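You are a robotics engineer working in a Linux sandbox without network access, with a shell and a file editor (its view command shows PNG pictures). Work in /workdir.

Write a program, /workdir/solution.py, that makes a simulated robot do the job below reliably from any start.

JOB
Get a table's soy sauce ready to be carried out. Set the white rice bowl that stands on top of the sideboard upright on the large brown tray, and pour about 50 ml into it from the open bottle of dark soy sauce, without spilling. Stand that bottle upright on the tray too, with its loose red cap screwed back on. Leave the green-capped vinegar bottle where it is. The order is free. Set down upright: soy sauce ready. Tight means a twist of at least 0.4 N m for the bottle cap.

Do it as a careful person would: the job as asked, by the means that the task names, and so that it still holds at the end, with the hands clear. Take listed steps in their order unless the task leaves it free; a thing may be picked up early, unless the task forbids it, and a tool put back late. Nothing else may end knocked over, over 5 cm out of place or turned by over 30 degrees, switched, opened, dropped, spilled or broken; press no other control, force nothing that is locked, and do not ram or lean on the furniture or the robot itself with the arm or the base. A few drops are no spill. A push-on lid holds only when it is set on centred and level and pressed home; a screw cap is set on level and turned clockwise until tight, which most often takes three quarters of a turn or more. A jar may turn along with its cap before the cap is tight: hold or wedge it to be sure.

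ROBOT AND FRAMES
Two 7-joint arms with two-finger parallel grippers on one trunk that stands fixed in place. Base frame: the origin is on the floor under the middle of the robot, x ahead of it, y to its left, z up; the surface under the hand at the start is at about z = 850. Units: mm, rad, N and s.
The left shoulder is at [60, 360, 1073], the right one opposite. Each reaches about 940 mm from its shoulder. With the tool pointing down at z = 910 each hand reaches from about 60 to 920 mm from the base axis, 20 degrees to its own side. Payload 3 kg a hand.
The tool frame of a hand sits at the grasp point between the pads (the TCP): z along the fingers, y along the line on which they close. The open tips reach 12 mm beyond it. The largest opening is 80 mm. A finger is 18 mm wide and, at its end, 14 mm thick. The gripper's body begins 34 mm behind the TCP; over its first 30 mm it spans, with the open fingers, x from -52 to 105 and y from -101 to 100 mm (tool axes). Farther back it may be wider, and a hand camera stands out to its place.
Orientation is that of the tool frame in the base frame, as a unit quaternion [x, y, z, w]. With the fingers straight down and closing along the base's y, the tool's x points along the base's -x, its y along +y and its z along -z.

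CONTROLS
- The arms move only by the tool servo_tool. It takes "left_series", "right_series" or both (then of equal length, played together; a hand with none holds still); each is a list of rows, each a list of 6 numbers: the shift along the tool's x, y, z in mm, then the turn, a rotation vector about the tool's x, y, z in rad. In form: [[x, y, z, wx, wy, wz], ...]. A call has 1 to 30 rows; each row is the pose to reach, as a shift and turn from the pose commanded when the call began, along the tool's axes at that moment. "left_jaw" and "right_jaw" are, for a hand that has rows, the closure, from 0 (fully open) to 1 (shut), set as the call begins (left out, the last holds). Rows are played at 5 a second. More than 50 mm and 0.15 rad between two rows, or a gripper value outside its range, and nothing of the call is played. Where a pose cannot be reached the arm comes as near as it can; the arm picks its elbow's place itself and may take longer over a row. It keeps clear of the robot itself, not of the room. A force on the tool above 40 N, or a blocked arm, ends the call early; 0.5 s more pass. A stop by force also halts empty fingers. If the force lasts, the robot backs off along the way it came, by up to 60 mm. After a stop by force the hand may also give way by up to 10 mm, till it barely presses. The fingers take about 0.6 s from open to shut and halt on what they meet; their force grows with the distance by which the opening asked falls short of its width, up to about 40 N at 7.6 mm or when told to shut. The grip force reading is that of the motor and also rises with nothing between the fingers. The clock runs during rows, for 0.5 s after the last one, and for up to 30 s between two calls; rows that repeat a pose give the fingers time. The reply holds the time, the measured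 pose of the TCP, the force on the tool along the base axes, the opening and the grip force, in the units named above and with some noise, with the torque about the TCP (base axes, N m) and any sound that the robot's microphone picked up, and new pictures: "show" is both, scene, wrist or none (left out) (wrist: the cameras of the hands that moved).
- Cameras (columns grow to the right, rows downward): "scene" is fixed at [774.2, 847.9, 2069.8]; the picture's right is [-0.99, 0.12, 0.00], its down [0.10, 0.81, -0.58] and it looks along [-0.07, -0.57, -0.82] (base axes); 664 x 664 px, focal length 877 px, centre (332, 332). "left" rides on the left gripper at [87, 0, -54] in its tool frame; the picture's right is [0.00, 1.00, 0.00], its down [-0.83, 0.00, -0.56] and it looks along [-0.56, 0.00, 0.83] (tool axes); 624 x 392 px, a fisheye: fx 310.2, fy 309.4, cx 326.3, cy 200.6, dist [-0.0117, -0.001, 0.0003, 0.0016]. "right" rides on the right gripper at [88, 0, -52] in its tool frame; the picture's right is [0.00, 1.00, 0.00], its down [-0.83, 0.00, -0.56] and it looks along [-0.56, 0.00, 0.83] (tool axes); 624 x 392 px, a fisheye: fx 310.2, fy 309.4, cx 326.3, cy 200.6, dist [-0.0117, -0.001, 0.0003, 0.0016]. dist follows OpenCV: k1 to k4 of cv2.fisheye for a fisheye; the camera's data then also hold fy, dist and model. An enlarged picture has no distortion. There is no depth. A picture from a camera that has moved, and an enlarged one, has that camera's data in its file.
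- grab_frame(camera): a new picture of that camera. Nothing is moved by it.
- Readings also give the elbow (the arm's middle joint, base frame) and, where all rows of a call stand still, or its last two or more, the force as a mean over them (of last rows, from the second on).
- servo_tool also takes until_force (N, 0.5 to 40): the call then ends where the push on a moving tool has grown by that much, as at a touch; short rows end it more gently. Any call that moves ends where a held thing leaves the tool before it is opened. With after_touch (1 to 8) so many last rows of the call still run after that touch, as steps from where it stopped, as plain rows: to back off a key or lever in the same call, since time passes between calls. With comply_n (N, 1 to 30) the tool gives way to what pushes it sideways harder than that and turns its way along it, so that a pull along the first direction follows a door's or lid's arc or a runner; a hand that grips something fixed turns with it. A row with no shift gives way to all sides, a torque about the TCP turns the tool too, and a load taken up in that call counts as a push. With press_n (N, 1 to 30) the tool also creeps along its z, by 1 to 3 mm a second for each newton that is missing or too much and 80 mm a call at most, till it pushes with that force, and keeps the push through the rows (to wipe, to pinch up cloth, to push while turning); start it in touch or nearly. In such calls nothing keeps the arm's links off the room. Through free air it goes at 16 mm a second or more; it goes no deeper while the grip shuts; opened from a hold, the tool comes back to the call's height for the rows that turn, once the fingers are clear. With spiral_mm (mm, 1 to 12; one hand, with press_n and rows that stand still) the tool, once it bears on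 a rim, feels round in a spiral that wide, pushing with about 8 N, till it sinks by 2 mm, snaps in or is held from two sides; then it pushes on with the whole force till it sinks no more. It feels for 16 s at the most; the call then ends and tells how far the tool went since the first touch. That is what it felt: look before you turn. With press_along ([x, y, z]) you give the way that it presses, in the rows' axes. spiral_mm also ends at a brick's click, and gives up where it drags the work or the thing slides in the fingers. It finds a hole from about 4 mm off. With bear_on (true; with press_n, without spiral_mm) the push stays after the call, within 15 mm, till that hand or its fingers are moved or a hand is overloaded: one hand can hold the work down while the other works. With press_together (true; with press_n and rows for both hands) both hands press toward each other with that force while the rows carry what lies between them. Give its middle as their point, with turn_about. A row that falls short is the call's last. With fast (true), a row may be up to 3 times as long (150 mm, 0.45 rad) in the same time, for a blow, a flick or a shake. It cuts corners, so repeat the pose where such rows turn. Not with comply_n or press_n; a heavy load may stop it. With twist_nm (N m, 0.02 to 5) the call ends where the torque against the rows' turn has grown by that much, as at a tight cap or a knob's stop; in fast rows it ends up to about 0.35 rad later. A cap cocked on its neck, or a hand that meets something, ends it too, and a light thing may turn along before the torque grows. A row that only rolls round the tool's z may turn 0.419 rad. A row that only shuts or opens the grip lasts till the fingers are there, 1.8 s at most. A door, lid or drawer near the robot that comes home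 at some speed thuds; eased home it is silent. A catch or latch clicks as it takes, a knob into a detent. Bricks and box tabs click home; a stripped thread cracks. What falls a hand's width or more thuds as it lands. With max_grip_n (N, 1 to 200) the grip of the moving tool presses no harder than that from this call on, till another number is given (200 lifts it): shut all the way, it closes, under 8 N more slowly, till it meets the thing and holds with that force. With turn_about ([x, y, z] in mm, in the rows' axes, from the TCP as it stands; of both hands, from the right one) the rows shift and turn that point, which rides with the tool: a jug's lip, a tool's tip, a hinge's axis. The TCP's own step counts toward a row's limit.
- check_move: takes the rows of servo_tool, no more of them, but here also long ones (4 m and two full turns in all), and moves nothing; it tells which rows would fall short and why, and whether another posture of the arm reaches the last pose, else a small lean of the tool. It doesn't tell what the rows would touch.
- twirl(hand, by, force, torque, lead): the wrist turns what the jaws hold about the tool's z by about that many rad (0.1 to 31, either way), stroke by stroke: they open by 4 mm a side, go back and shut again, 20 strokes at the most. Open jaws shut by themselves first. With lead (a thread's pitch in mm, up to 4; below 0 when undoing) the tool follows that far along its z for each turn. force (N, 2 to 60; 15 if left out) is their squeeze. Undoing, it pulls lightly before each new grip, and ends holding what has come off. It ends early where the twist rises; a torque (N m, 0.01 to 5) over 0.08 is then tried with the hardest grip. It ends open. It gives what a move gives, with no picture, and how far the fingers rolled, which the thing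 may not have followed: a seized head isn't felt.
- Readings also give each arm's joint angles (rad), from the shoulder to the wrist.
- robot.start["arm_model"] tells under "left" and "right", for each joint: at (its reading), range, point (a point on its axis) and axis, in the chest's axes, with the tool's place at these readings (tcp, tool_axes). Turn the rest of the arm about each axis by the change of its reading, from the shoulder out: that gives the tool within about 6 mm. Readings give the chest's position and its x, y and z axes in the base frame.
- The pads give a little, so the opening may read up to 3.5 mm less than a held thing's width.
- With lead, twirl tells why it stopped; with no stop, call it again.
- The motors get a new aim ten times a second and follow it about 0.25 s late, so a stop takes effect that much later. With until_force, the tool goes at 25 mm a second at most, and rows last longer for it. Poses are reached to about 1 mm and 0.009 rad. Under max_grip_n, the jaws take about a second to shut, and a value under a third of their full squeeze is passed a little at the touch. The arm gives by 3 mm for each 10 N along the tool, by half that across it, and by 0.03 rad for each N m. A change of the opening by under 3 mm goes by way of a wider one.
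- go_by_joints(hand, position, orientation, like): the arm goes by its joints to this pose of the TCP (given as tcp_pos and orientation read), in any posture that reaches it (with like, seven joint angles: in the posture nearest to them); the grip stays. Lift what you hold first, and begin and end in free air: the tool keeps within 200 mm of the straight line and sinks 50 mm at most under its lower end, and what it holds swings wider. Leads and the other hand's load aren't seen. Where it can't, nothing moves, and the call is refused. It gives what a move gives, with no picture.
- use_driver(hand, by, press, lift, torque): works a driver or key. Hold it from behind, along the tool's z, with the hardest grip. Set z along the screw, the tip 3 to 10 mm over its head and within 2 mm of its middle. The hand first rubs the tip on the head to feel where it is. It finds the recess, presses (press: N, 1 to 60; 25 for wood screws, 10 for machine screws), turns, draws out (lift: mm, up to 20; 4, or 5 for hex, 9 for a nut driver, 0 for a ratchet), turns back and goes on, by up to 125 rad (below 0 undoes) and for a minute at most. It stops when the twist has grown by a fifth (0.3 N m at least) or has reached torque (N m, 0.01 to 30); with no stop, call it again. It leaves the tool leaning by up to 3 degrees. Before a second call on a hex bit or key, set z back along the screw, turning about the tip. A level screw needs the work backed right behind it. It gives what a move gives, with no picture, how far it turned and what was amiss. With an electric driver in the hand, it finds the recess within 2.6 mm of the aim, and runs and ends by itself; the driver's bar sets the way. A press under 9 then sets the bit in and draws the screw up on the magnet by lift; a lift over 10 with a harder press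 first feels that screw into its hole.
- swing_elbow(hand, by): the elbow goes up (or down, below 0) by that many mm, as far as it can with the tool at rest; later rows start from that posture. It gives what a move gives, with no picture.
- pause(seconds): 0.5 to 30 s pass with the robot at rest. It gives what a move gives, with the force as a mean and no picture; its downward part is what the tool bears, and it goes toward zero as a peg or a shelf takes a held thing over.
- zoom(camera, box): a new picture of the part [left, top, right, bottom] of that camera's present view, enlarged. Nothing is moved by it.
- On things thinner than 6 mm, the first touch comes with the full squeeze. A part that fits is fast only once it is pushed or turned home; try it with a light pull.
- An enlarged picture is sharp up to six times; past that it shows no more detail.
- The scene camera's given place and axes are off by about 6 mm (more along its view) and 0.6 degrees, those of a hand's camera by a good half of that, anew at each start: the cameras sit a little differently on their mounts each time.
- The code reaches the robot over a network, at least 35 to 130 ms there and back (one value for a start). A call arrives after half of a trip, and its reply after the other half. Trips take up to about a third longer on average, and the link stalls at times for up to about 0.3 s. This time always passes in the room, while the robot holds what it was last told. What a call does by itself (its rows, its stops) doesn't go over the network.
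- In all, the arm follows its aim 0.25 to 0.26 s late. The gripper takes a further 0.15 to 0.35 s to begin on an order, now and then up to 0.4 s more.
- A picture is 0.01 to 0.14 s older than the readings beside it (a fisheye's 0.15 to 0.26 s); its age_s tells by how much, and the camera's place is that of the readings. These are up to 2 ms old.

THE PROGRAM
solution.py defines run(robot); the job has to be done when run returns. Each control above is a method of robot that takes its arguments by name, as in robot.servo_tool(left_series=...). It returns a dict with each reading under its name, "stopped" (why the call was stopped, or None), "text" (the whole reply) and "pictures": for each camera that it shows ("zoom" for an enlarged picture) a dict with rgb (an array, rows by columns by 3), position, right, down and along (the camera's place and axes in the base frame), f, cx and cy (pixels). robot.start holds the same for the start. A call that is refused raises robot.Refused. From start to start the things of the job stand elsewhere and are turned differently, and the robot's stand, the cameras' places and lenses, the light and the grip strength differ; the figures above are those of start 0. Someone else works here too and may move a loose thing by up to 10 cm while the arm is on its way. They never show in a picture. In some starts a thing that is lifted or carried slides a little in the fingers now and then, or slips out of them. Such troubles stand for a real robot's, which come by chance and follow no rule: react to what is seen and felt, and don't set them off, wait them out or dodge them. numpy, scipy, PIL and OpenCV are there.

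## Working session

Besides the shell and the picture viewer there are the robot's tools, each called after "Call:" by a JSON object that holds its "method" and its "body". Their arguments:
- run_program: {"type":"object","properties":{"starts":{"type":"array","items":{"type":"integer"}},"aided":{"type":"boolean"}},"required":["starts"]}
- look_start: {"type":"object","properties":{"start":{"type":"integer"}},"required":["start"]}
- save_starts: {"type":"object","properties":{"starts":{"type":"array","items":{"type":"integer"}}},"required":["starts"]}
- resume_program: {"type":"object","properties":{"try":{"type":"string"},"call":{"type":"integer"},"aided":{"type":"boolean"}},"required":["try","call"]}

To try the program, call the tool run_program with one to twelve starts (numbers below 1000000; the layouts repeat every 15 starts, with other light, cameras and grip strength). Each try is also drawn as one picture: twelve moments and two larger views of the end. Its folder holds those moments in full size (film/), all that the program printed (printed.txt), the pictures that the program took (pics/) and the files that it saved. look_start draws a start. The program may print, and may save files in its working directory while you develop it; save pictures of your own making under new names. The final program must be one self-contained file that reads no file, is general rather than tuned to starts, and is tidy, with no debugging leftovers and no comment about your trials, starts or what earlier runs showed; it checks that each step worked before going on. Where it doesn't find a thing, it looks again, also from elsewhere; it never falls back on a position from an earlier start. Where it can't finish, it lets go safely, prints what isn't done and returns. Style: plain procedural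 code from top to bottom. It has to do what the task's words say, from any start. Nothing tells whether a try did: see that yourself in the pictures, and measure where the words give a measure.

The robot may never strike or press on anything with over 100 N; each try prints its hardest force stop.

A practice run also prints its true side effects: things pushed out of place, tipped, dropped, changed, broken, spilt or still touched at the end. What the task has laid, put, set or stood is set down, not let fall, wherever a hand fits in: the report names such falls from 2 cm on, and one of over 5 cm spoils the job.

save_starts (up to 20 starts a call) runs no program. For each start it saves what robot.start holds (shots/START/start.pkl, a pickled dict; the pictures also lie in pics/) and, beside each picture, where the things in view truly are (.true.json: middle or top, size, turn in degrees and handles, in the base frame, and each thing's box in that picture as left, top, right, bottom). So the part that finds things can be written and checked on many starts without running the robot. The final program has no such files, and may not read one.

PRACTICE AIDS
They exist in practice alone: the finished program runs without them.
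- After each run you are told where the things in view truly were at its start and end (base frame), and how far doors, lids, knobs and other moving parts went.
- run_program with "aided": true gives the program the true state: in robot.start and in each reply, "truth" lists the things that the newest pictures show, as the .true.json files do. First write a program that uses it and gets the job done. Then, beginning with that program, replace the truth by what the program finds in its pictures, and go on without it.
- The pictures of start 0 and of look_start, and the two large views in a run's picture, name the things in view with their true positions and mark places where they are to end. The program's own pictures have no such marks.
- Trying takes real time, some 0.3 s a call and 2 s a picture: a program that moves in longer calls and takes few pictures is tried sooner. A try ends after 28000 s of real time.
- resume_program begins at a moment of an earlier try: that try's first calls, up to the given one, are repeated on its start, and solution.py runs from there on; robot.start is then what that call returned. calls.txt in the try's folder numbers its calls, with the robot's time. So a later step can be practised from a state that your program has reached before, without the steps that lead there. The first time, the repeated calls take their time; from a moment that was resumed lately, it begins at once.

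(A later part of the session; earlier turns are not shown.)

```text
start 42: the program ran to its end; ended at 475 s after 291 calls; force stops 0; side effects: none; picture: runs/019_start42/film.png
truly, at the start (base frame, mm): rice bowl middle [666.0, -242.0, 879.0], turned 135.0 degrees; tray top [668.0, 331.0, 854.0], turned 10.0 degrees; soy sauce bottle middle [645.0, -85.0, 916.0], turned 176.0 degrees; bottle cap middle [800.0, -232.0, 978.0], turned 90.0 degrees; vinegar bottle middle [800.0, -232.0, 916.0], turned 90.0 degrees; canteen tray middle [668.0, 331.0, 861.0], turned 10.0 degrees; cooking pot lid middle [771.0, -520.0, 1065.0], turned -90.0 degrees; bottle cap middle [720.0, -112.0, 858.0], turned 90.0 degrees; electric cooking pot heat dial middle [641.0, -520.0, 902.0], turned to 210.0 degrees (shut 210.0, open 0.0); lid middle [878.0, -130.0, 957.0], turned -95.0 degrees; electric cooking pot middle [771.0, -520.0, 945.0], turned -90.0 degrees; tea tin middle [878.0, -130.0, 906.0], turned -95.0 degrees; electric cooking pot plug middle [988.0, -360.0, 1020.0], turned -90.0 degrees
truly, at the end (base frame, mm): rice bowl middle [676.0, 372.0, 883.0], turned 144.0 degrees; tray top [668.0, 331.0, 854.0], turned 10.0 degrees; soy sauce bottle middle [567.0, 249.0, 920.0], turned 175.0 degrees; bottle cap middle [567.0, 249.0, 983.0], turned -27.0 degrees
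truly, parts that move: electric cooking pot heat dial turns from 210 (shut) to 0 (open) degrees: 210 at the start, 210 to 210 on the way, 210 at the end; top left sideboard drawer slides from 0 (shut) to 388 (open) mm: 0 at the start, 0 to 0 on the way, 0 at the end; top right sideboard drawer slides from 0 (shut) to 388 (open) mm: 0 at the start, 0 to 0 on the way, 0 at the end
topped: stopped in row 9 (right hand): the force on the tool changed by as much as was asked; the commanded pose now l
[190 t322 r1260] felt True foot [558.5 -74.  985. ] F [-0.6, 0.6, 0.5]
[192 t323 r1273]   stopped: stopped in row 20 (right hand): the force on the tool changed by as much as was asked; the commanded pose now 
[192 t327 r1273] felt True foot [559.5 -77.8 975.3] F [-0.4, 0.6, 0.2]
[196 t330 r1284] locate right bottle [559.  -75.9 850.2] share 0.98 err [0.  1.1] tilt 0
[198 t334 r1289] == tighten_cap
[198 t334 r1289] take left bottle az -80
[203 t340 r1303] locate left bottle [558.4 -78.6 847.6] share 0.97 err [-0.6 -1.6] tilt 0
[206 t343 r1312] locate left bottle [559.2 -78.7 849.8] share 0.89 err [ 0.2 -1.7] tilt 0
[210 t350 r1322] took left bottle w 48.1 F [1.3, 0.4, 1.1]
[214 t354 r1341] locate right bottle [558.3 -75.6 849.7] share 0.92 err [-0.7  1.4] tilt 0
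[215 t356 r1344] == screw_cap
[238 t396 r1443]   stopped: stopped in row 5 (right hand): the torque grew by the amount asked; the commanded pose is now the measured one
[243 t405 r1459] turned 254 twist 0.41 L [0.01, 0.1, -0.38] F [-1.6, -1.9, 2.0]
[244 t406 r1461] turned 254 twist 0.48 L [0.02, 0.08, -0.47] F [-0.3, -0.5, 2.6]
[245 t407 r1464] turned 254 twist 0.54 L [0.03, 0.01, -0.53] F [-0.3, 0.0, 0.0]
[246 t408 r1467] turned 254 twist 0.59 L [0.01, 0.02, -0.58] F [-0.7, -0.5, -0.4]
[247 t409 r1469] turned 254 twist 0.64 L [-0.03, -0.01, -0.63] F [-0.4, -0.2, -0.1]
[256 t426 r1495] == bring_bottle
[256 t426 r1495] take left bottle az 220
[261 t432 r1505] locate left bottle [559.4 -76.3 848.9] share 0.94 err [1.4 0.7] tilt 0
[264 t433 r1510] locate left bottle [559.3 -76.4 848.9] share 0.93 err [1.3 0.6] tilt 0
[267 t439 r1516] took left bottle w 28.9 F [0.1, -0.3, -0.3]
[271 t445 r1529] tray_moved False
[273 t447 r1543]   stopped: stopped in row 22 (left hand): the force on the tool changed by as much as was asked; the commanded pose now l
[273 t452 r1543] felt True foot [568.3 249.5 854. ] F [-0.4, 0.1, -1.1]
[277 t454 r1552] locate left bottle [568.5 249.6 852.8] share 0.97 err [1.5 0.6] tilt 0
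[291 t475 r1589] table [] edges (np.float64(498.0), np.float64(996.0)) tray [668. 328.] 10 err [ 0. -3.] tilt 0 | bowl [674. 373.] err [-2.  1.] tilt; bottle [565. 249.] err [-2.  0.] tilt; vinegar [ 801. -232.] err [1. 0.] tilt 0; tin [ 877. -129.] err [-1.  1.] tilt; pot [ 767. -518.] 
Soy sauce ready.
[291 t475 r1589] end {'tight', 'right camera', 'left camera', 'cap on', 'poured'}

start 43: the program ran to its end; ended at 388 s after 228 calls; force stops 0; side effects: none; picture: runs/019_start43/film.png
truly, at the start (base frame, mm): rice bowl middle [546.0, -256.0, 879.0], turned -94.0 degrees; tray top [738.0, 316.0, 854.0], turned 148.0 degrees; soy sauce bottle middle [767.0, -88.0, 916.0], turned -96.0 degrees; bottle cap middle [765.0, -230.0, 978.0], turned 90.0 degrees; cooking pot lid middle [771.0, -470.0, 1065.0], turned -90.0 degrees; electric cooking pot heat dial middle [641.0, -470.0, 902.0], turned to 210.0 degrees (shut 210.0, open 0.0); vinegar bottle middle [765.0, -230.0, 916.0], turned 90.0 degrees; electric cooking pot middle [771.0, -470.0, 945.0], turned -90.0 degrees; canteen tray middle [738.0, 316.0, 861.0], turned 148.0 degrees; bottle cap middle [685.0, -110.0, 858.0], turned 90.0 degrees; lid middle [878.0, -80.0, 957.0], turned -95.0 degrees; electric cooking pot plug middle [988.0, -310.0, 1020.0], turned -90.0 degrees
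truly, at the end (base frame, mm): rice bowl middle [681.0, 383.0, 883.0], turned -84.0 degrees; tray top [738.0, 316.0, 854.0], turned 148.0 degrees; soy sauce bottle middle [729.0, 239.0, 920.0], turned -141.0 degrees
truly, parts that move: electric cooking pot heat dial turns from 210 (shut) to 0 (open) degrees: 210 at the start, 210 to 210 on the way, 210 at the end; top left sideboard drawer slides from 0 (shut) to 388 (open) mm: 0 at the start, 0 to 0 on the way, 0 at the end; top right sideboard drawer slides from 0 (shut) to 388 (open) mm: 0 at the start, 0 to 0 on the way, 0 at the end
 cap share 0.47 shift [-0.   0.   0.1] foot [ 560.4  -30.9 1012. ] est tilt 0.3 err [0.4 0.1] tilt 0 w 28.3
[132 t239 r1050]   stopped: stopped in row 24 (right hand): the force on the tool changed by as much as was asked; the commanded pose now 
[132 t245 r1050] felt True foot [560.2 -30.8 973.5] F [0.1, 0.1, 0.3]
[136 t247 r1059] locate right bottle [560.9 -31.9 850. ] share 0.98 err [-0.1 -0.9] tilt 0
[138 t252 r1064] == tighten_cap
[138 t252 r1064] take left bottle az -65
[143 t258 r1080] locate left bottle [563.2 -32.2 847.4] share 1.00 err [ 2.2 -1.2] tilt 0
[146 t260 r1089] locate left bottle [562.5 -31.6 849.7] share 0.87 err [ 1.5 -0.6] tilt 0
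[148 t265 r1095] took left bottle w 47.9 F [-1.0, 0.1, 1.2]
[152 t270 r1112] locate right bottle [562.  -30.9 850. ] share 0.96 err [-1.  -0.9] tilt 0
[153 t271 r1115] == screw_cap
[175 t310 r1218]   stopped: stopped in row 5 (right hand): the torque grew by the amount asked; the commanded pose is now the measured one
[179 t317 r1233] turned 254 twist 0.45 L [-0.08, -0.02, -0.44] F [-0.4, -0.1, 0.4]
[180 t318 r1236] turned 254 twist 0.52 L [-0.04, -0.02, -0.51] F [0.0, -0.1, -0.6]
[181 t320 r1239] turned 254 twist 0.53 L [-0.06, 0.05, -0.53] F [-0.9, 0.2, -0.2]
[182 t320 r1242] turned 254 twist 0.54 L [0.02, -0.01, -0.54] F [0.1, 0.0, 0.1]
[183 t322 r1245] turned 254 twist 0.52 L [-0.07, 0.0, -0.53] F [1.0, 0.1, -1.0]
[184 t323 r1247] turned 254 twist 0.51 L [-0.01, 0.0, -0.52] F [-0.5, -0.3, 0.3]
[193 t339 r1278] == bring_bottle
[193 t339 r1278] take left bottle az 220
[198 t345 r1292] locate left bottle [565.3 -29.2 849.3] share 0.99 err [3.3 1.8] tilt 0
[201 t347 r1299] locate left bottle [565.2 -29.3 849.1] share 0.97 err [3.2 1.7] tilt 0
[203 t351 r1305] took left bottle w 28.6 F [-0.1, 0.1, 0.7]
[208 t358 r1326] tray_moved False
[210 t360 r1340]   stopped: stopped in row 25 (left hand): the force on the tool changed by as much as was asked; the commanded pose now l
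[210 t366 r1340] felt True foot [731.5 240.1 854. ] F [-0.4, 0.4, -0.7]
[214 t368 r1350] locate left bottle [731.8 240.2 853. ] share 1.00 err [2.8 1.2] tilt 0
[228 t388 r1392] table [] edges (np.float64(496.0), np.float64(994.0)) tray [742. 308.] 148 err [ 4. -8.] tilt 0 | bowl [678. 382.] err [-3. -1.] tilt; bottle [728. 237.] err [-1. -2.] tilt; vinegar [ 763. -232.] err [-2. -2.] tilt; tin [878. -81.] err [ 0. -1.] tilt; pot [ 762. -470.] 
Soy sauce ready.
[228 t388 r1392] end {'poured', 'left camera', 'tight', 'cap on', 'right camera'}

start 44: the program ran to its end; ended at 371 s after 223 calls; force stops 0; side effects: none; picture: runs/019_start44/film.png
truly, at the start (base frame, mm): rice bowl middle [682.0, -231.0, 879.0], turned 17.0 degrees; tray top [757.0, 260.0, 854.0], turned -90.0 degrees; soy sauce bottle middle [532.0, 126.0, 916.0], turned 45.0 degrees; bottle cap middle [829.0, -230.0, 978.0], turned 90.0 degrees; cooking pot lid middle [771.0, -470.0, 1065.0], turned -90.0 degrees; electric cooking pot heat dial middle [641.0, -470.0, 902.0], turned to 210.0 degrees (shut 210.0, open 0.0); vinegar bottle middle [829.0, -230.0, 916.0], turned 90.0 degrees; bottle cap middle [749.0, -110.0, 858.0], turned 90.0 degrees; electric cooking pot middle [771.0, -470.0, 945.0], turned -90.0 degrees; lid middle [878.0, -80.0, 957.0], turned -95.0 degrees; canteen tray middle [757.0, 260.0, 861.0], turned -90.0 degrees; tea tin middle [878.0, -80.0, 906.0], turned -95.0 degrees; electric cooking pot plug middle [988.0, -310.0, 1020.0], turned -90.0 degrees
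truly, at the end (base frame, mm): rice bowl middle [727.0, 353.0, 883.0], turned 20.0 degrees; tray top [757.0, 260.0, 854.0], turned -90.0 degrees; soy sauce bottle middle [695.0, 146.0, 920.0], turned 47.0 degrees
truly, parts that move: electric cooking pot heat dial turns from 210 (shut) to 0 (open) degrees: 210 at the start, 210 to 210 on the way, 210 at the end; top left sideboard drawer slides from 0 (shut) to 388 (open) mm: 0 at the start, 0 to 0 on the way, 0 at the end; top right sideboard drawer slides from 0 (shut) to 388 (open) mm: 0 at the start, 0 to 0 on the way, 0 at the end
003] took right cap w 28.5 F [0.5, -0.5, -0.6]
[123 t219 r1030] locate right bottle [557.8 -82.3 849.7] share 1.00 err [-0.2 -0.3] tilt 0
[125 t219 r1036] seat right cap share 1.00 shift [-0.  -0.   0.2] foot [ 556.8  -81.7 1013.8] est tilt 0.4 err [-0.2  0.3] tilt 1 w 28.5
[128 t222 r1050]   stopped: stopped in row 25 (right hand): the force on the tool changed by as much as was asked; the commanded pose now 
[128 t228 r1050] felt True foot [558.  -82.5 973.3] F [0.1, -0.1, 0.3]
[132 t230 r1063] locate right bottle [558.2 -83.2 850. ] share 0.98 err [ 0.2 -0.2] tilt 0
[134 t235 r1068] == tighten_cap
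[134 t235 r1068] take left bottle az -57
[139 t241 r1084] locate left bottle [558.3 -82.8 847.7] share 1.00 err [0.3 0.2] tilt 0
[142 t244 r1094] locate left bottle [558.8 -82.7 849.6] share 0.91 err [0.8 0.3] tilt 0
[145 t250 r1102] took left bottle w 48.1 F [-0.5, -0.7, 0.1]
[149 t255 r1121] locate right bottle [558.9 -82.  850.1] share 0.96 err [-0.1 -0. ] tilt 0
[150 t256 r1124] == screw_cap
[173 t296 r1224]   stopped: stopped in row 5 (right hand): the torque grew by the amount asked; the commanded pose is now the measured one
[177 t303 r1238] turned 254 twist 0.39 L [-0.05, 0.0, -0.38] F [-0.3, -1.1, 0.0]
[178 t304 r1242] turned 254 twist 0.54 L [-0.05, -0.05, -0.51] F [-0.7, 0.0, 0.2]
[179 t305 r1245] turned 254 twist 0.57 L [-0.05, -0.02, -0.58] F [0.4, -0.5, -0.1]
[180 t306 r1248] turned 254 twist 0.62 L [-0.05, 0.0, -0.63] F [0.0, -0.3, 0.1]
[189 t324 r1280] == bring_bottle
[189 t324 r1280] take left bottle az 220
[194 t330 r1294] locate left bottle [559.8 -78.9 849.1] share 0.94 err [1.8 2.1] tilt 0
[197 t331 r1302] locate left bottle [560.  -78.9 848.9] share 0.92 err [2.  2.1] tilt 0
[199 t335 r1307] took left bottle w 28.7 F [-0.6, -0.4, 0.0]
[203 t341 r1324] tray_moved False
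[205 t343 r1337]   stopped: stopped in row 25 (left hand): the force on the tool changed by as much as was asked; the commanded pose now l
[205 t348 r1337] felt True foot [696.2 149.  853.7] F [-0.4, 0.8, -1.8]
[209 t351 r1348] locate left bottle [696.2 148.8 852.9] share 0.98 err [1.2 2.8] tilt 0
[223 t371 r1390] table [] edges (np.float64(496.0), np.float64(992.0)) tray [758. 260.] 90 err [1. 0.] tilt 0 | bowl [723. 355.] err [-4.  2.] tilt; bottle [695. 147.] err [0. 1.] tilt 0; vinegar [ 829. -229.] err [0. 1.] tilt 0; tin [878. -78.] err [0. 2.] tilt 0; pot [ 768. -470.] 
Soy sauce ready.
[223 t371 r1390] end {'right camera', 'left camera', 'poured', 'tight', 'cap on'}

start 40: the program ran to its end; ended at 383 s after 230 calls; force stops 0; side effects: none; picture: runs/019_start40/film.png
truly, at the start (base frame, mm): rice bowl middle [507.0, -152.0, 879.0], turned -146.0 degrees; tray top [708.0, 389.0, 854.0], turned 104.0 degrees; soy sauce bottle middle [490.0, 28.0, 916.0], turned -119.0 degrees; bottle cap middle [750.0, -201.0, 978.0], turned 90.0 degrees; vinegar bottle middle [750.0, -201.0, 916.0], turned 90.0 degrees; lid middle [828.0, -80.0, 957.0], turned -95.0 degrees; bottle cap middle [670.0, -81.0, 858.0], turned 90.0 degrees; cooking pot lid middle [721.0, -470.0, 1065.0], turned -90.0 degrees; tea tin middle [828.0, -80.0, 906.0], turned -95.0 degrees; electric cooking pot plug middle [938.0, -310.0, 1020.0], turned -90.0 degrees; canteen tray middle [708.0, 389.0, 861.0], turned 104.0 degrees; electric cooking pot heat dial middle [591.0, -470.0, 902.0], turned to 210.0 degrees (shut 210.0, open 0.0); electric cooking pot middle [721.0, -470.0, 945.0], turned -90.0 degrees; electric cooking pot cord middle [884.0, -356.0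, 883.0]
truly, at the end (base frame, mm): rice bowl middle [666.0, 397.0, 883.0], turned -146.0 degrees; tray top [708.0, 389.0, 854.0], turned 104.0 degrees; soy sauce bottle middle [670.0, 259.0, 920.0], turned -126.0 degrees; cooking pot lid middle [721.0, -470.0, 1065.0], turned -90.0 degrees; electric cooking pot heat dial middle [591.0, -470.0, 902.0], turned to 210.0 degrees (shut 210.0, open 0.0)
truly, parts that move: electric cooking pot heat dial turns from 210 (shut) to 0 (open) degrees: 210 at the start, 210 to 210 on the way, 210 at the end; top left sideboard drawer slides from 0 (shut) to 388 (open) mm: 0 at the start, 0 to 0 on the way, 0 at the end; top right sideboard drawer slides from 0 (shut) to 388 (open) mm: 0 at the start, 0 to 0 on the way, 0 at the end
[512.3 -84.6 850.2] share 0.96 err [ 0.3 -0.6] tilt 0
[128 t227 r1069] seat right cap share 1.00 shift [-0.  -0.   0.1] foot [ 511.6  -84.3 1012.2] est tilt 0.2 err [-0.4 -0.3] tilt 0 w 28.9
[131 t230 r1084]   stopped: stopped in row 24 (right hand): the force on the tool changed by as much as was asked; the commanded pose now 
[131 t236 r1084] felt True foot [512.2 -85.3 973.6] F [-0.5, 0.0, 0.1]
[135 t239 r1094] locate right bottle [512.7 -85.4 850. ] share 0.94 err [-0.3 -0.4] tilt 0
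[137 t243 r1099] == tighten_cap
[137 t243 r1099] take left bottle az -80
[142 t248 r1111] locate left bottle [514.4 -85.2 847.6] share 1.00 err [ 1.4 -0.2] tilt 0
[145 t251 r1119] locate left bottle [513.6 -83.8 849.5] share 0.88 err [0.6 1.2] tilt 0
[149 t258 r1129] took left bottle w 48.1 F [-1.0, -0.7, 0.0]
[153 t262 r1149] locate right bottle [513.9 -85.2 850.3] share 0.97 err [-0.1 -0.2] tilt 0
[154 t264 r1152] == screw_cap
[178 t304 r1262]   stopped: stopped in row 5 (right hand): the torque grew by the amount asked; the commanded pose is now the measured one
[182 t312 r1278] turned 254 twist 0.45 L [-0.01, 0.04, -0.44] F [-0.5, 0.6, -0.4]
[183 t314 r1282] turned 254 twist 0.50 L [-0.04, 0.02, -0.52] F [-1.1, -1.0, 0.0]
[184 t314 r1284] turned 254 twist 0.48 L [0.04, -0.03, -0.52] F [1.2, 0.9, -0.5]
[185 t316 r1288] turned 254 twist 0.51 L [0.09, 0.02, -0.51] F [0.8, 1.9, 0.5]
[186 t317 r1290] turned 254 twist 0.60 L [0.16, 0.08, -0.62] F [-1.5, 2.4, -0.6]
[195 t334 r1319] == bring_bottle
[195 t334 r1319] take left bottle az 220
[200 t340 r1334] locate left bottle [516.3 -82.7 849.3] share 0.94 err [3.3 1.3] tilt 0
[203 t341 r1341] locate left bottle [516.1 -82.7 849.3] share 0.98 err [3.1 1.3] tilt 0
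[206 t347 r1348] took left bottle w 28.7 F [-0.1, -0.3, -0.8]
[210 t353 r1367] tray_moved False
[212 t355 r1383]   stopped: stopped in row 25 (left hand): the force on the tool changed by as much as was asked; the commanded pose now l
[212 t360 r1383] felt True foot [672.9 260.  854.4] F [0.3, 1.1, -1.5]
[216 t363 r1392] locate left bottle [672.7 261.  853.2] share 0.99 err [2.7 2. ] tilt 0
[230 t383 r1426] table [] edges (np.float64(446.0), np.float64(940.0)) tray [708. 388.] 104 err [ 0. -1.] tilt 0 | bowl [664. 400.] err [-2.  3.] tilt; bottle [672. 261.] err [2. 2.] tilt 0; vinegar [ 746. -202.] err [-4. -1.] tilt; tin [825. -81.] err [-3. -1.] tilt; pot [ 718. -470.] 
Soy sauce ready.
[230 t383 r1426] end {'right camera', 'tight', 'cap on', 'left camera', 'poured'}

start 41: the program ran to its end; ended at 426 s after 256 calls; force stops 0; side effects: none; picture: runs/019_start41/film.png
truly, at the start (base frame, mm): rice bowl middle [546.0, -241.0, 879.0], turned 75.0 degrees; tray top [815.0, 333.0, 854.0], turned -94.0 degrees; soy sauce bottle middle [545.0, 120.0, 916.0], turned 163.0 degrees; canteen tray middle [815.0, 333.0, 861.0], turned -94.0 degrees; cooking pot lid middle [771.0, -470.0, 1065.0], turned -90.0 degrees; bottle cap middle [876.0, -230.0, 978.0], turned 90.0 degrees; electric cooking pot heat dial middle [641.0, -470.0, 902.0], turned to 210.0 degrees (shut 210.0, open 0.0)
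truly, at the end (base frame, mm): rice bowl middle [792.0, 403.0, 883.0], turned 79.0 degrees; tray top [815.0, 333.0, 854.0], turned -94.0 degrees; soy sauce bottle middle [744.0, 219.0, 920.0], turned 155.0 degrees
truly, parts that move: electric cooking pot heat dial turns from 210 (shut) to 0 (open) degrees: 210 at the start, 210 to 210 on the way, 210 at the end; top left sideboard drawer slides from 0 (shut) to 388 (open) mm: 0 at the start, 0 to 0 on the way, 0 at the end; top right sideboard drawer slides from 0 (shut) to 388 (open) mm: 0 at the start, 0 to 0 on the way, 0 at the end
-0.1 -0.8] tilt 0 w 29.0
[162 t283 r1180]   stopped: stopped in row 24 (right hand): the force on the tool changed by as much as was asked; the commanded pose now 
[162 t289 r1180] felt True foot [560.  -80.4 974. ] F [0.7, -0.1, 0.4]
[166 t291 r1189] locate right bottle [559.  -79.4 850.3] share 1.00 err [-0.  -0.4] tilt 0
[168 t295 r1194] == tighten_cap
[168 t295 r1194] take left bottle az -80
[173 t301 r1207] locate left bottle [559.6 -79.3 848.4] share 0.99 err [ 0.6 -0.3] tilt 0
[176 t303 r1217] locate left bottle [559.8 -79.8 849.9] share 0.90 err [ 0.8 -0.8] tilt 0
[178 t308 r1225] took left bottle w 49.6 F [0.6, -1.4, -0.4]
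[182 t313 r1244] locate right bottle [558.9 -79.3 850.3] share 0.96 err [-0.1 -0.3] tilt 0
[183 t315 r1247] == screw_cap
[203 t350 r1343]   stopped: stopped in row 5 (right hand): the torque grew by the amount asked; the commanded pose is now the measured one
[207 t358 r1356] turned 255 twist 0.42 L [-0.05, 0.03, -0.37] F [0.0, -0.4, -0.3]
[208 t359 r1359] turned 255 twist 0.41 L [-0.06, 0.03, -0.41] F [0.3, 0.1, 0.0]
[209 t360 r1362] turned 255 twist 0.43 L [-0.02, 0.0, -0.45] F [0.4, 0.7, 0.0]
[210 t361 r1365] turned 255 twist 0.53 L [-0.04, 0.02, -0.52] F [-0.1, 0.2, 0.4]
[211 t362 r1368] turned 255 twist 0.58 L [-0.03, -0.03, -0.56] F [0.6, -0.2, -0.8]
[212 t363 r1370] turned 255 twist 0.58 L [-0.04, -0.04, -0.57] F [-0.3, -1.0, -0.7]
[213 t364 r1373] turned 255 twist 0.62 L [-0.1, -0.01, -0.63] F [-0.1, 0.4, 0.2]
[222 t380 r1404] == bring_bottle
[222 t380 r1404] take left bottle az 220
[227 t386 r1417] locate left bottle [560.9 -77.3 849.2] share 0.96 err [1.9 1.7] tilt 0
[230 t387 r1426] locate left bottle [561.1 -77.5 848.9] share 0.93 err [2.1 1.5] tilt 0
[232 t391 r1431] took left bottle w 28.5 F [-0.7, -0.4, 0.4]
[236 t397 r1447] tray_moved False
[238 t399 r1462]   stopped: stopped in row 25 (left hand): the force on the tool changed by as much as was asked; the commanded pose now l
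[238 t404 r1462] felt True foot [745.7 219.7 854.2] F [-0.2, 0.5, -2.1]
[242 t407 r1472] locate left bottle [745.9 220.1 853. ] share 0.97 err [1.9 1.1] tilt 0
[256 t426 r1508] table [] edges (np.float64(496.0), np.float64(996.0)) tray [822. 332.] 86 err [ 7. -1.] tilt 0 | bowl [789. 403.] err [-3.  0.] tilt; bottle [746. 219.] err [2. 0.] tilt 0; vinegar [ 877. -229.] err [1. 1.] tilt 0; tin [878. -81.] err [ 0. -1.] tilt; pot [ 768. -470.] 
Soy sauce ready.
[256 t426 r1508] end {'right camera', 'left camera', 'poured', 'cap on', 'tight'}

start 39: the program ran to its end; ended at 501 s after 306 calls; force stops 0; side effects: none; picture: runs/019_start39/film.png
truly, at the start (base frame, mm): rice bowl middle [776.0, -176.0, 879.0], turned -84.0 degrees; tray top [763.0, 246.0, 854.0], turned -176.0 degrees; soy sauce bottle middle [689.0, -31.0, 916.0], turned -84.0 degrees; cooking pot lid middle [771.0, -420.0, 1065.0], turned -90.0 degrees; canteen tray middle [763.0, 246.0, 861.0], turned -176.0 degrees; electric cooking pot heat dial middle [641.0, -420.0, 902.0], turned to 210.0 degrees (shut 210.0, open 0.0); bottle cap middle [874.0, -180.0, 978.0], turned 90.0 degrees; electric cooking pot middle [771.0, -420.0, 945.0], turned -90.0 degrees; lid middle [878.0, -30.0, 957.0], turned -95.0 degrees; bottle cap middle [794.0, -60.0, 858.0], turned 90.0 degrees; tea tin middle [878.0, -30.0, 906.0], turned -95.0 degrees; vinegar bottle middle [874.0, -180.0, 916.0], turned 90.0 degrees
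truly, at the end (base frame, mm): rice bowl middle [674.0, 271.0, 883.0], turned -79.0 degrees; tray top [763.0, 246.0, 854.0], turned -176.0 degrees; soy sauce bottle middle [647.0, 157.0, 920.0], turned -111.0 degrees
truly, parts that move: electric cooking pot heat dial turns from 210 (shut) to 0 (open) degrees: 210 at the start, 210 to 210 on the way, 210 at the end; top left sideboard drawer slides from 0 (shut) to 388 (open) mm: 0 at the start, 0 to 0 on the way, 0 at the end; top right sideboard drawer slides from 0 (shut) to 388 (open) mm: 0 at the start, 0 to 0 on the way, 0 at the end
-0.5, 0.2, 0.6]
[208 t357 r1303]   stopped: stopped in row 27 (right hand): the force on the tool changed by as much as was asked; the commanded pose now 
[208 t363 r1303] felt True foot [ 558.9 -132.   972.3] F [0.0, -0.2, 0.1]
[212 t366 r1313] locate right bottle [ 560.3 -132.8  850.5] share 0.97 err [ 1.3 -0.8] tilt 0
[214 t369 r1318] == tighten_cap
[214 t369 r1319] take left bottle az -80
[219 t375 r1331] locate left bottle [ 558.8 -132.7  846.8] share 0.99 err [-0.2 -0.7] tilt 0
[222 t377 r1341] locate left bottle [ 557.9 -131.5  849.3] share 0.86 err [-1.1  0.5] tilt 0
[224 t382 r1348] took left bottle w 49.0 F [0.3, 0.0, 0.0]
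[228 t386 r1364] locate right bottle [ 559.5 -132.6  850. ] share 0.97 err [ 1.5 -0.6] tilt 0
[229 t388 r1366] == screw_cap
[252 t428 r1460]   stopped: stopped in row 5 (right hand): the torque grew by the amount asked; the commanded pose is now the measured one
[256 t435 r1473] turned 253 twist 0.42 L [0.02, 0.0, -0.4] F [0.1, 0.5, 0.8]
[257 t436 r1475] turned 253 twist 0.46 L [-0.01, -0.04, -0.47] F [0.0, -0.2, -0.4]
[258 t437 r1477] turned 253 twist 0.56 L [0.02, 0.0, -0.55] F [0.8, 0.3, -1.4]
[259 t438 r1480] turned 253 twist 0.54 L [0.06, 0.07, -0.54] F [-0.7, -0.5, -0.5]
[260 t439 r1482] turned 253 twist 0.56 L [0.06, 0.05, -0.56] F [-0.4, 1.6, -0.8]
[261 t440 r1485] turned 253 twist 0.54 L [0.06, 0.15, -0.55] F [-2.3, 1.3, 0.0]
[262 t441 r1487] turned 253 twist 0.53 L [0.07, 0.08, -0.49] F [-1.2, 1.3, -0.4]
[271 t457 r1511] == bring_bottle
[271 t457 r1511] take left bottle az 220
[276 t462 r1521] locate left bottle [ 559.5 -129.   848.9] share 0.94 err [1.5 3. ] tilt 0
[279 t464 r1526] locate left bottle [ 559.3 -129.1  849.1] share 0.94 err [1.3 2.9] tilt 0
[282 t469 r1532] took left bottle w 28.9 F [0.2, -0.3, 0.2]
[286 t474 r1545] tray_moved False
[288 t476 r1560]   stopped: stopped in row 23 (left hand): the force on the tool changed by as much as was asked; the commanded pose now l
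[288 t481 r1560] felt True foot [649.2 159.6 853.9] F [0.3, -0.5, 0.6]
[292 t483 r1567] locate left bottle [648.4 160.2 852.8] share 0.94 err [1.4 3.2] tilt 0
[306 t502 r1602] table [] edges (np.float64(496.0), np.float64(996.0)) tray [762. 244.] 4 err [-1. -2.] tilt 0 | bowl [672. 268.] err [-2. -3.] tilt; bottle [650. 156.] err [ 3. -1.] tilt; vinegar [ 871. -181.] err [-3. -1.] tilt; tin [878. -33.] err [ 0. -3.] tilt; pot [ 765. -416.] 
Soy sauce ready.
[306 t502 r1602] end {'right camera', 'cap on', 'poured', 'left camera', 'tight'}
```

```bash
cd /workdir; for d in runs/019_*; do echo "== $d"; grep -h "Trying\|JUMP\|heard\|holds\|moved True\|table \[.[a-z]" $d/printed.txt | cut -c1-170; grep -c "felt True foot .*98[0-9]\.[0-9 ]\]" $d/printed.txt; grep -h "seat right" $d/printed.txt | awk '{printf "%s ", $8}'; echo; done
```

```text
== runs/019_start30
The bowl holds about 51 ml.
0
1.00 
== runs/019_start32
The bowl holds about 52 ml.
Trying again: the right hand was stopped: stopped in row 3 (right hand): the arm was blocked (forearm on something outside); the commanded pose is now the measured one.
Trying again: the right hand was stopped: stopped in row 4 (right hand): the arm was blocked (forearm on something outside); the commanded pose is now the measured one.
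Trying again: the right hand was stopped: stopped in row 4 (right hand): the arm was blocked (forearm on something outside); the commanded pose is now the measured one.
Trying again: the right hand was stopped: stopped in row 3 (right hand): the arm was blocked (forearm on something outside); the commanded pose is now the measured one.
[213 t354 r1295] table ['tray'] edges (np.float64(496.0), np.float64(994.0)) tray [718. 380.] 79 err [ 6. -1.] tilt 0 | bowl [687. 397.] err [-2.  1.] tilt; bottle [557. 
0

== runs/019_start33
Trying again: no place was found for the bowl.
The bowl holds about 50 ml.
Trying again: the cap has to be gripped another way.
0
0.82 
== runs/019_start34
[20 t32 r68]   JUMP bowl [627.0, -227.0, 879.0] -> [642.0, -139.0, 879.0] tilt 0
Trying again: the bowl has been moved.
The bowl holds about 53 ml.
Trying again: the cap does not sit well in the fingers.
Trying again: the cap does not sit well in the fingers.
0
0.42 
== runs/019_start36
The bowl holds about 52 ml.
2
0.45 
== runs/019_start37
The bowl holds about 50 ml.
1
0.74 
== runs/019_start39
[21 t30 r68]   JUMP bowl [776.0, -176.0, 879.0] -> [719.0, -121.0, 879.0] tilt 0
Trying again: the bowl has been moved.
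The bowl holds about 51 ml.
9
0.47 0.42 
== runs/019_start40
The bowl holds about 52 ml.
0
1.00 
== runs/019_start41
The bowl holds about 51 ml.
Trying again: the cap cannot be gripped.
0
0.82 
== runs/019_start42
The bowl holds about 50 ml.
15
0.61 0.84 0.76 
== runs/019_start43
The bowl holds about 51 ml.
0
0.47 
== runs/019_start44
The bowl holds about 50 ml.
0
1.00 
```

```bash
cd /workdir && ls && wc -l p/*.py && cat p/a_head.py p/b_arm.py p/c_see.py
```

```text
__pycache__
p
p_016
pics
runs
shots
solution.py
start0
w
   54 p/a_head.py
   94 p/b_arm.py
  152 p/c_see.py
   67 p/d_fit.py
  109 p/e_clear.py
   99 p/f_move.py
  133 p/g_look.py
  235 p/h_grip.py
   97 p/i_pour.py
  133 p/j_cap.py
  161 p/k_job.py
 1334 total
"""Puts the rice bowl on the tray, pours about 50 ml of soy sauce into it, screws the
bottle's cap back on and stands the bottle on the tray. Units: mm, rad, N, s."""
import functools
import heapq
import itertools
import math

import cv2
import numpy as np
from scipy.optimize import least_squares
from scipy.spatial.distance import cdist
from scipy.spatial.transform import Rotation

rad = math.radians
UP = np.array([0., 0., 1.])
HANDS = ('left', 'right')

TABLE = 850.                      # height of the sideboard's top
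TRAY_FLOOR, TRAY_RIM = 4., 22.    # above the table
TRAY_OUTER = np.array([215., 160.])
TRAY_FLAT = np.array([185., 130.])
BOWL_HEIGHT, BOTTLE_HEIGHT = 59., 133.
RING_HEIGHT = 115.5               # the red ring under the bottle's thread
CAP_HEIGHT = 16.
SEATED, CLOSED = 139., 136.3      # the cap's top over the bottle's foot, before and after screwing

# Radius and height of the upright cylinder that holds each thing.
BULK = {'bowl': (54, 59), 'bottle': (25, 137), 'cap': (15, 16), 'vinegar': (25, 137),
        'tin': (52, 116), 'pot': (150, 247)}

SEEN_Y = (-600., 620.)            # the stretch of the sideboard that is looked over and worked on
LIFT = 25.                        # a carried thing's least height over its floor
HOVER = 178.                      # the TCP's height for looking down on the bottle or the bowl
WANTED = 50.                      # ml of sauce
TIGHT = 0.6                       # N m aimed for on the cap

STATE = {}                        # the newest readings
ARM = {}                          # each arm's kinematic model
WORLD = {}                        # each thing's foot point; the tray's pose; the table's edges
ROUGH = {}                        # each thing's foot point as the last survey gave it
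MOUNT = {}                        # each hand camera's offset from its given place, in its own axes
WOOD = {}                         # the table's colour in each hand camera
GRIP = {}                         # the grip that each hand has on a thing, or is about to take
CARRYING = set()                  # the hands that have lifted their thing
TURNS = []                        # how far each stroke has turned the cap
DONE = set()                      # what has been achieved so far


class Trouble(Exception):
    """A step could not be done as planned."""


class Rethink(Trouble):
    """A closer look has spoilt the plan; what is known of the table still holds."""


# ---------------------------------------------------------------- the arms

def read_arms(start):
    axes, origin = np.array(start['chest axes'], float).T, np.array(start['chest position'], float)
    for hand in HANDS:
        model = start['arm_model'][hand]
        axis = np.array(model['axis']) @ axes.T
        axis /= np.linalg.norm(axis, axis=1)[:, None]
        ARM[hand] = dict(at=np.array(model['at']), limits=np.array(model['range']).T, axis=axis,
                         cross=np.array([[[0, -z, y], [z, 0, -x], [-y, x, 0]] for x, y, z in axis]),
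                         point=np.array(model['point']) @ axes.T + origin,
                         tcp=axes @ model['tcp'] + origin, tool=axes @ np.array(model['tool_axes']).T)


def forward(hand, q):
    """The tool's place and axes, and each joint's point and axis, at the joint angles q."""
    arm = ARM[hand]
    change = (q - arm['at'])[:, None, None]
    turns = np.eye(3) + np.sin(change) * arm['cross'] + (1 - np.cos(change)) * (arm['cross'] @ arm['cross'])
    R, shift, points, axes = np.eye(3), np.zeros(3), [], []
    for turn, point, axis in zip(turns, arm['point'], arm['axis']):
        points.append(R @ point + shift)
        axes.append(R @ axis)
        R = R @ turn
        shift = points[-1] - R @ point
    return R @ arm['tcp'] + shift, R @ arm['tool'], np.array(points), np.array(axes)


def rotation(vector):
    return cv2.Rodrigues(np.array(vector, float))[0]


def turn_between(R0, R1):
    """The rotation vector, in base axes, that takes R0 to R1."""
    return cv2.Rodrigues(R1 @ R0.T)[0][:, 0]


def inverse(hand, target, q, margin):
    """Joint angles near q that reach a pose and stay a margin inside their limits, or None."""
    low, high = ARM[hand]['limits'] + [[margin], [-margin]]
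    q = np.clip(q, low, high)
    for _ in range(40):
        p, R, points, axes = forward(hand, q)
        error = np.r_[(target[0] - p) / 300, turn_between(R, target[1])]
        if np.linalg.norm(error) < 2e-3:
            return q
        J = np.vstack([np.cross(axes, p - points).T / 300, axes.T])
        for _ in range(2):
            step = J.T @ np.linalg.solve(J @ J.T + 1e-3 * np.eye(6), error)
            J[:, ((q <= low) & (step < 0)) | ((q >= high) & (step > 0))] = 0
        q = np.clip(q + step * min(1, 0.4 / (abs(step).max() + 1e-9)), low, high)
    return None


def frame(azimuth, pitch):
    """Tool axes with the fingers toward an azimuth and pitched down; the camera is on top."""
    z = np.array([math.cos(azimuth) * math.cos(pitch), math.sin(azimuth) * math.cos(pitch), -math.sin(pitch)])
    x = np.array([math.cos(azimuth) * math.sin(pitch), math.sin(azimuth) * math.sin(pitch), math.cos(pitch)])
    return np.c_[x, np.cross(z, x), z]


def heading(azimuth):
    return np.array([math.cos(azimuth), math.sin(azimuth), 0.])


def posture(hand, target):
    """Joint angles for a pose with the elbow up, or None."""
    if target[1][2, 2] > -0.6:
        return inverse(hand, target, np.array([0.3, 0.4, 0.2, 2.2, 1.4, 1.2, 0.5]), 0.2)
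    way = target[0] - ARM[hand]['point'][1]
    swing = math.atan2(way[1], way[0]) * ARM[hand]['axis'][0, 2]
    q = np.array([swing, 0.2, 0., 1.7, 0., 1.2, ARM[hand]['limits'][:, 6].mean()])
    _, R, _, axes = forward(hand, q)
    q[6] += turn_between(R, target[1]) @ axes[6]
    return inverse(hand, target, q, 0.2)


def between(a, b, share):
    return a[0] + share * (b[0] - a[0]), rotation(share * turn_between(a[1], b[1])) @ a[1]


def steps_needed(a, b, shift, turn):
    return max(1, math.ceil(max(np.linalg.norm(b[0] - a[0]) / shift, np.linalg.norm(turn_between(a[1], b[1])) / turn)))


def spread(poses):
    """Close poses along the straight legs from one pose to the next."""
    path = [poses[0]]
    for a, b in zip(poses, poses[1:]):
        n = steps_needed(a, b, 20., 0.15)
        path += [between(a, b, (k + 1) / n) for k in range(n)]
    return path


# ---------------------------------------------------------------- pictures

def make_view(hand, picture):
    axes = np.array([picture['right'], picture['down'], picture['along']], float)
    return dict(hand=hand, rgb=np.asarray(picture['rgb'], np.float32), axes=axes,
                position=np.array(picture['position'], float) + MOUNT[hand] @ axes,
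                focal=np.array([picture['f'], picture.get('fy', picture['f'])], float),
                centre=np.array([picture['cx'], picture['cy']], float),
                dist=picture['dist'] if picture.get('model') == 'fisheye' else None)


def project(view, points):
    q = (points - view['position']) @ view['axes'].T
    if view['dist'] is None:
        scale = 1 / np.maximum(q[..., 2], 1e-3)
    else:
        r = np.hypot(q[..., 0], q[..., 1]) + 1e-9
        t = np.arctan2(r, q[..., 2])
        scale = t * np.polyval([*view['dist'][::-1], 1], t * t) / r
    return view['centre'] + view['focal'] * q[..., :2] * scale[..., None]


def sample(image, pixels, outside=0.):
    pixels = pixels.astype(np.float32)
    return cv2.remap(image, pixels[..., 0], pixels[..., 1], cv2.INTER_LINEAR, borderValue=(outside,) * 4)


def plane(xs, ys, z):
    x, y = np.meshgrid(xs, ys, indexing='ij')
    return np.dstack([x, y, np.full(x.shape, z)])


def ramp(value, zero, one):
    return np.clip((value - zero) / (one - zero), 0, 1)


def add_cues(view):
    """Adds soft colour masks to a wide view. They are relative to the table's wood, whose
    colour is learnt from each camera's first view, so light and colour cast drop out."""
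    logs = np.log(cv2.GaussianBlur(view['rgb'], (0, 0), 0.7) + 4)
    colour = np.dstack([logs.mean(2), logs[..., 0] - logs[..., 1], logs[..., 2] - logs[..., 1]])
    if view['hand'] not in WOOD:
        table = plane(np.arange(560, 940, 10.), np.arange(-300, 300, 10.), TABLE)
        WOOD[view['hand']] = np.nanmedian(sample(colour, project(view, table), np.nan), axis=(0, 1))
    light, red, blue = (colour - WOOD[view['hand']]).transpose(2, 0, 1)
    wooden = (abs(red) < 0.05) & (abs(blue) < 0.05) & (abs(light) < 0.7)
    if wooden.mean() > 0.03:
        light = light - np.median(light[wooden])
    grey = ramp(red, -0.08, -0.18)
    view.update(seen=(view['rgb'].sum(2) > 0).astype(np.float32), light=light, grey=grey,
                white=grey * ramp(light, 0.3, 0.7), dark=ramp(light, -0.2, -0.6),
                red=ramp(red, 0.15, 0.4) * ramp(blue, 0.22, 0.14), reddish=np.clip(red, -0.2, 0.2) * 5,
                pink=ramp(red, 0.08, 0.2) * ramp(blue, 0.12, 0.2), green=ramp(red, -0.35, -0.55) * ramp(blue, 0.05, -0.1),
                yellow=np.clip(-blue, -0.08, 0.15) * 10)
    return view


# ---------------------------------------------------------------- finding things roughly

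CELL = 3.
# What each thing looks like: level annuli as (cue, height over the foot, inner radius, outer radius, weight).
PATTERN = {
    'bowl': (('white', 59, 42, 50, 1), ('white', 59, 58, 68, -1)),
    'cap': (('red', 11, 0, 13, 1), ('red', 11, 22, 30, -1)),
    'closed bottle': (('red', 130, 0, 13, 1), ('red', 130, 25, 33, -1)),
    'vinegar': (('green', 129, 0, 12, 1), ('green', 129, 26, 34, -1)),
    'tin': (('pink', 105.5, 0, 44, 1), ('pink', 105.5, 50, 60, -1)),
    'pot': (('white', 190, 90, 110, 0.7), ('white', 190, 125, 140, -0.7), ('grey', 25, 90, 110, 1), ('grey', 25, 125, 140, -1)),
    'bottle': (('grey', 15, 0, 20, 0.4), ('grey', 45, 0, 20, 0.4), ('grey', 15, 32, 42, -0.4), ('grey', 45, 32, 42, -0.4),
               ('dark', 12, 0, 20, 0.3), ('dark', 55, 0, 20, 0.3), ('dark', 30, 32, 42, -0.6),
               ('reddish', 115.5, 11, 16, 0.6), ('reddish', 115.5, 18, 24, -0.6)),
}
PATTERN['capped bottle'] = PATTERN['closed bottle']


def annulus(inner, outer):
    n = int(outer / CELL) + 1
    r = np.hypot(*np.mgrid[-n:n + 1, -n:n + 1]) * CELL
    kernel = ramp(r, inner - CELL, inner) * ramp(r, outer + CELL / 2, outer - CELL / 2)
    return (kernel / kernel.sum()).astype(np.float32)


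def candidates(views, pattern, low, high, floor=TABLE, count=3):
    """The places between the corners low and high that match a pattern best, as (score, foot point)."""
    pad = max(part[3] for part in PATTERN[pattern])
    xs, ys = (np.arange(a - pad, b + pad, CELL) for a, b in zip(low, high))
    total, weight = np.zeros((2, len(xs), len(ys)))
    for view in views:
        pixels = {h: project(view, plane(xs, ys, floor + h)) for h in {part[1] for part in PATTERN[pattern]}}
        seen = sample(view['seen'], pixels[max(pixels)])
        weight += seen
        for cue, height, inner, outer, share in PATTERN[pattern]:
            total += seen * share * cv2.filter2D(sample(view[cue], pixels[height]), -1, annulus(inner, outer))
    feet = plane(xs, ys, floor)
    score = np.where(((feet[..., :2] >= low) & (feet[..., :2] <= high)).all(2), total / np.maximum(weight, 1), -9)
    found = []
    for _ in range(count):
        best = np.unravel_index(score.argmax(), score.shape)
        found.append((score[best], feet[best]))
        score[np.linalg.norm(feet - feet[best], axis=2) < 40] = -9
    return found


def tray_distance(points, half, corner):
    """Signed distance of points (in the tray's axes) from a rounded rectangle."""
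    d = abs(points) - (half - corner)
    return np.linalg.norm(np.maximum(d, 0), axis=-1) + np.minimum(d.max(-1), 0) - corner


def turned(yaw):
    return np.array([[math.cos(yaw), -math.sin(yaw)], [math.sin(yaw), math.cos(yaw)]])


def find_tray(views, low, high, yaws):
    """Matches the tray's rim, which is yellower than the wood. Gives score, middle and yaw."""
    cell, n = 4., 70
    xs, ys = (np.arange(a - n * cell, b + n * cell, cell) for a, b in zip(low, high))
    feet = plane(xs, ys, TABLE + 15)
    image = np.zeros(feet.shape[:2], np.float32)
    for view in views:
        flat = sample(view['yellow'], project(view, feet))
        image += np.clip(flat - cv2.GaussianBlur(flat, (0, 0), 4), -0.4, 0.4) / len(views)
    offsets = np.mgrid[-n:n + 1, -n:n + 1].transpose(1, 2, 0) * cell
    best = (-1., None, None)
    for yaw in yaws:
        d = tray_distance(offsets @ turned(yaw), TRAY_OUTER, 45.)
        band = np.exp(-((d + 12) / 7) ** 2)
        score = cv2.matchTemplate(image, (band / band.sum()).astype(np.float32), cv2.TM_CCORR)
        i, j = np.unravel_index(score.argmax(), score.shape)
        if score[i, j] > best[0]:
            best = (score[i, j], feet[i + n, j + n, :2], yaw)
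    return best


def find_edges(views):
    """The table's front edge and the wall, as parallel lines: their normal and both offsets along it."""
    us, vs = np.arange(350, 1200, 2.), np.arange(-250, 450, 10.)
    best = (0., None, None)
    for yaw in np.radians(np.arange(-10, 10.5, 1)):
        points = plane(us, vs, TABLE)
        points[..., :2] = points[..., :2] @ turned(yaw).T
        light = np.concatenate([sample(view['light'], project(view, points)) for view in views], axis=1)
        steps = np.median(light[4:] - light[:-4], axis=1)
        if steps.max() > best[0]:
            best = (steps.max(), yaw, steps)
    _, yaw, steps = best
    middle = us[2:-2]
    wall = middle[np.where(middle > 800, steps, 0).argmax()]
    front = middle[np.where(middle < wall - 300, steps, 0).argmax()]
    return turned(yaw)[:, 0], front, wall
```

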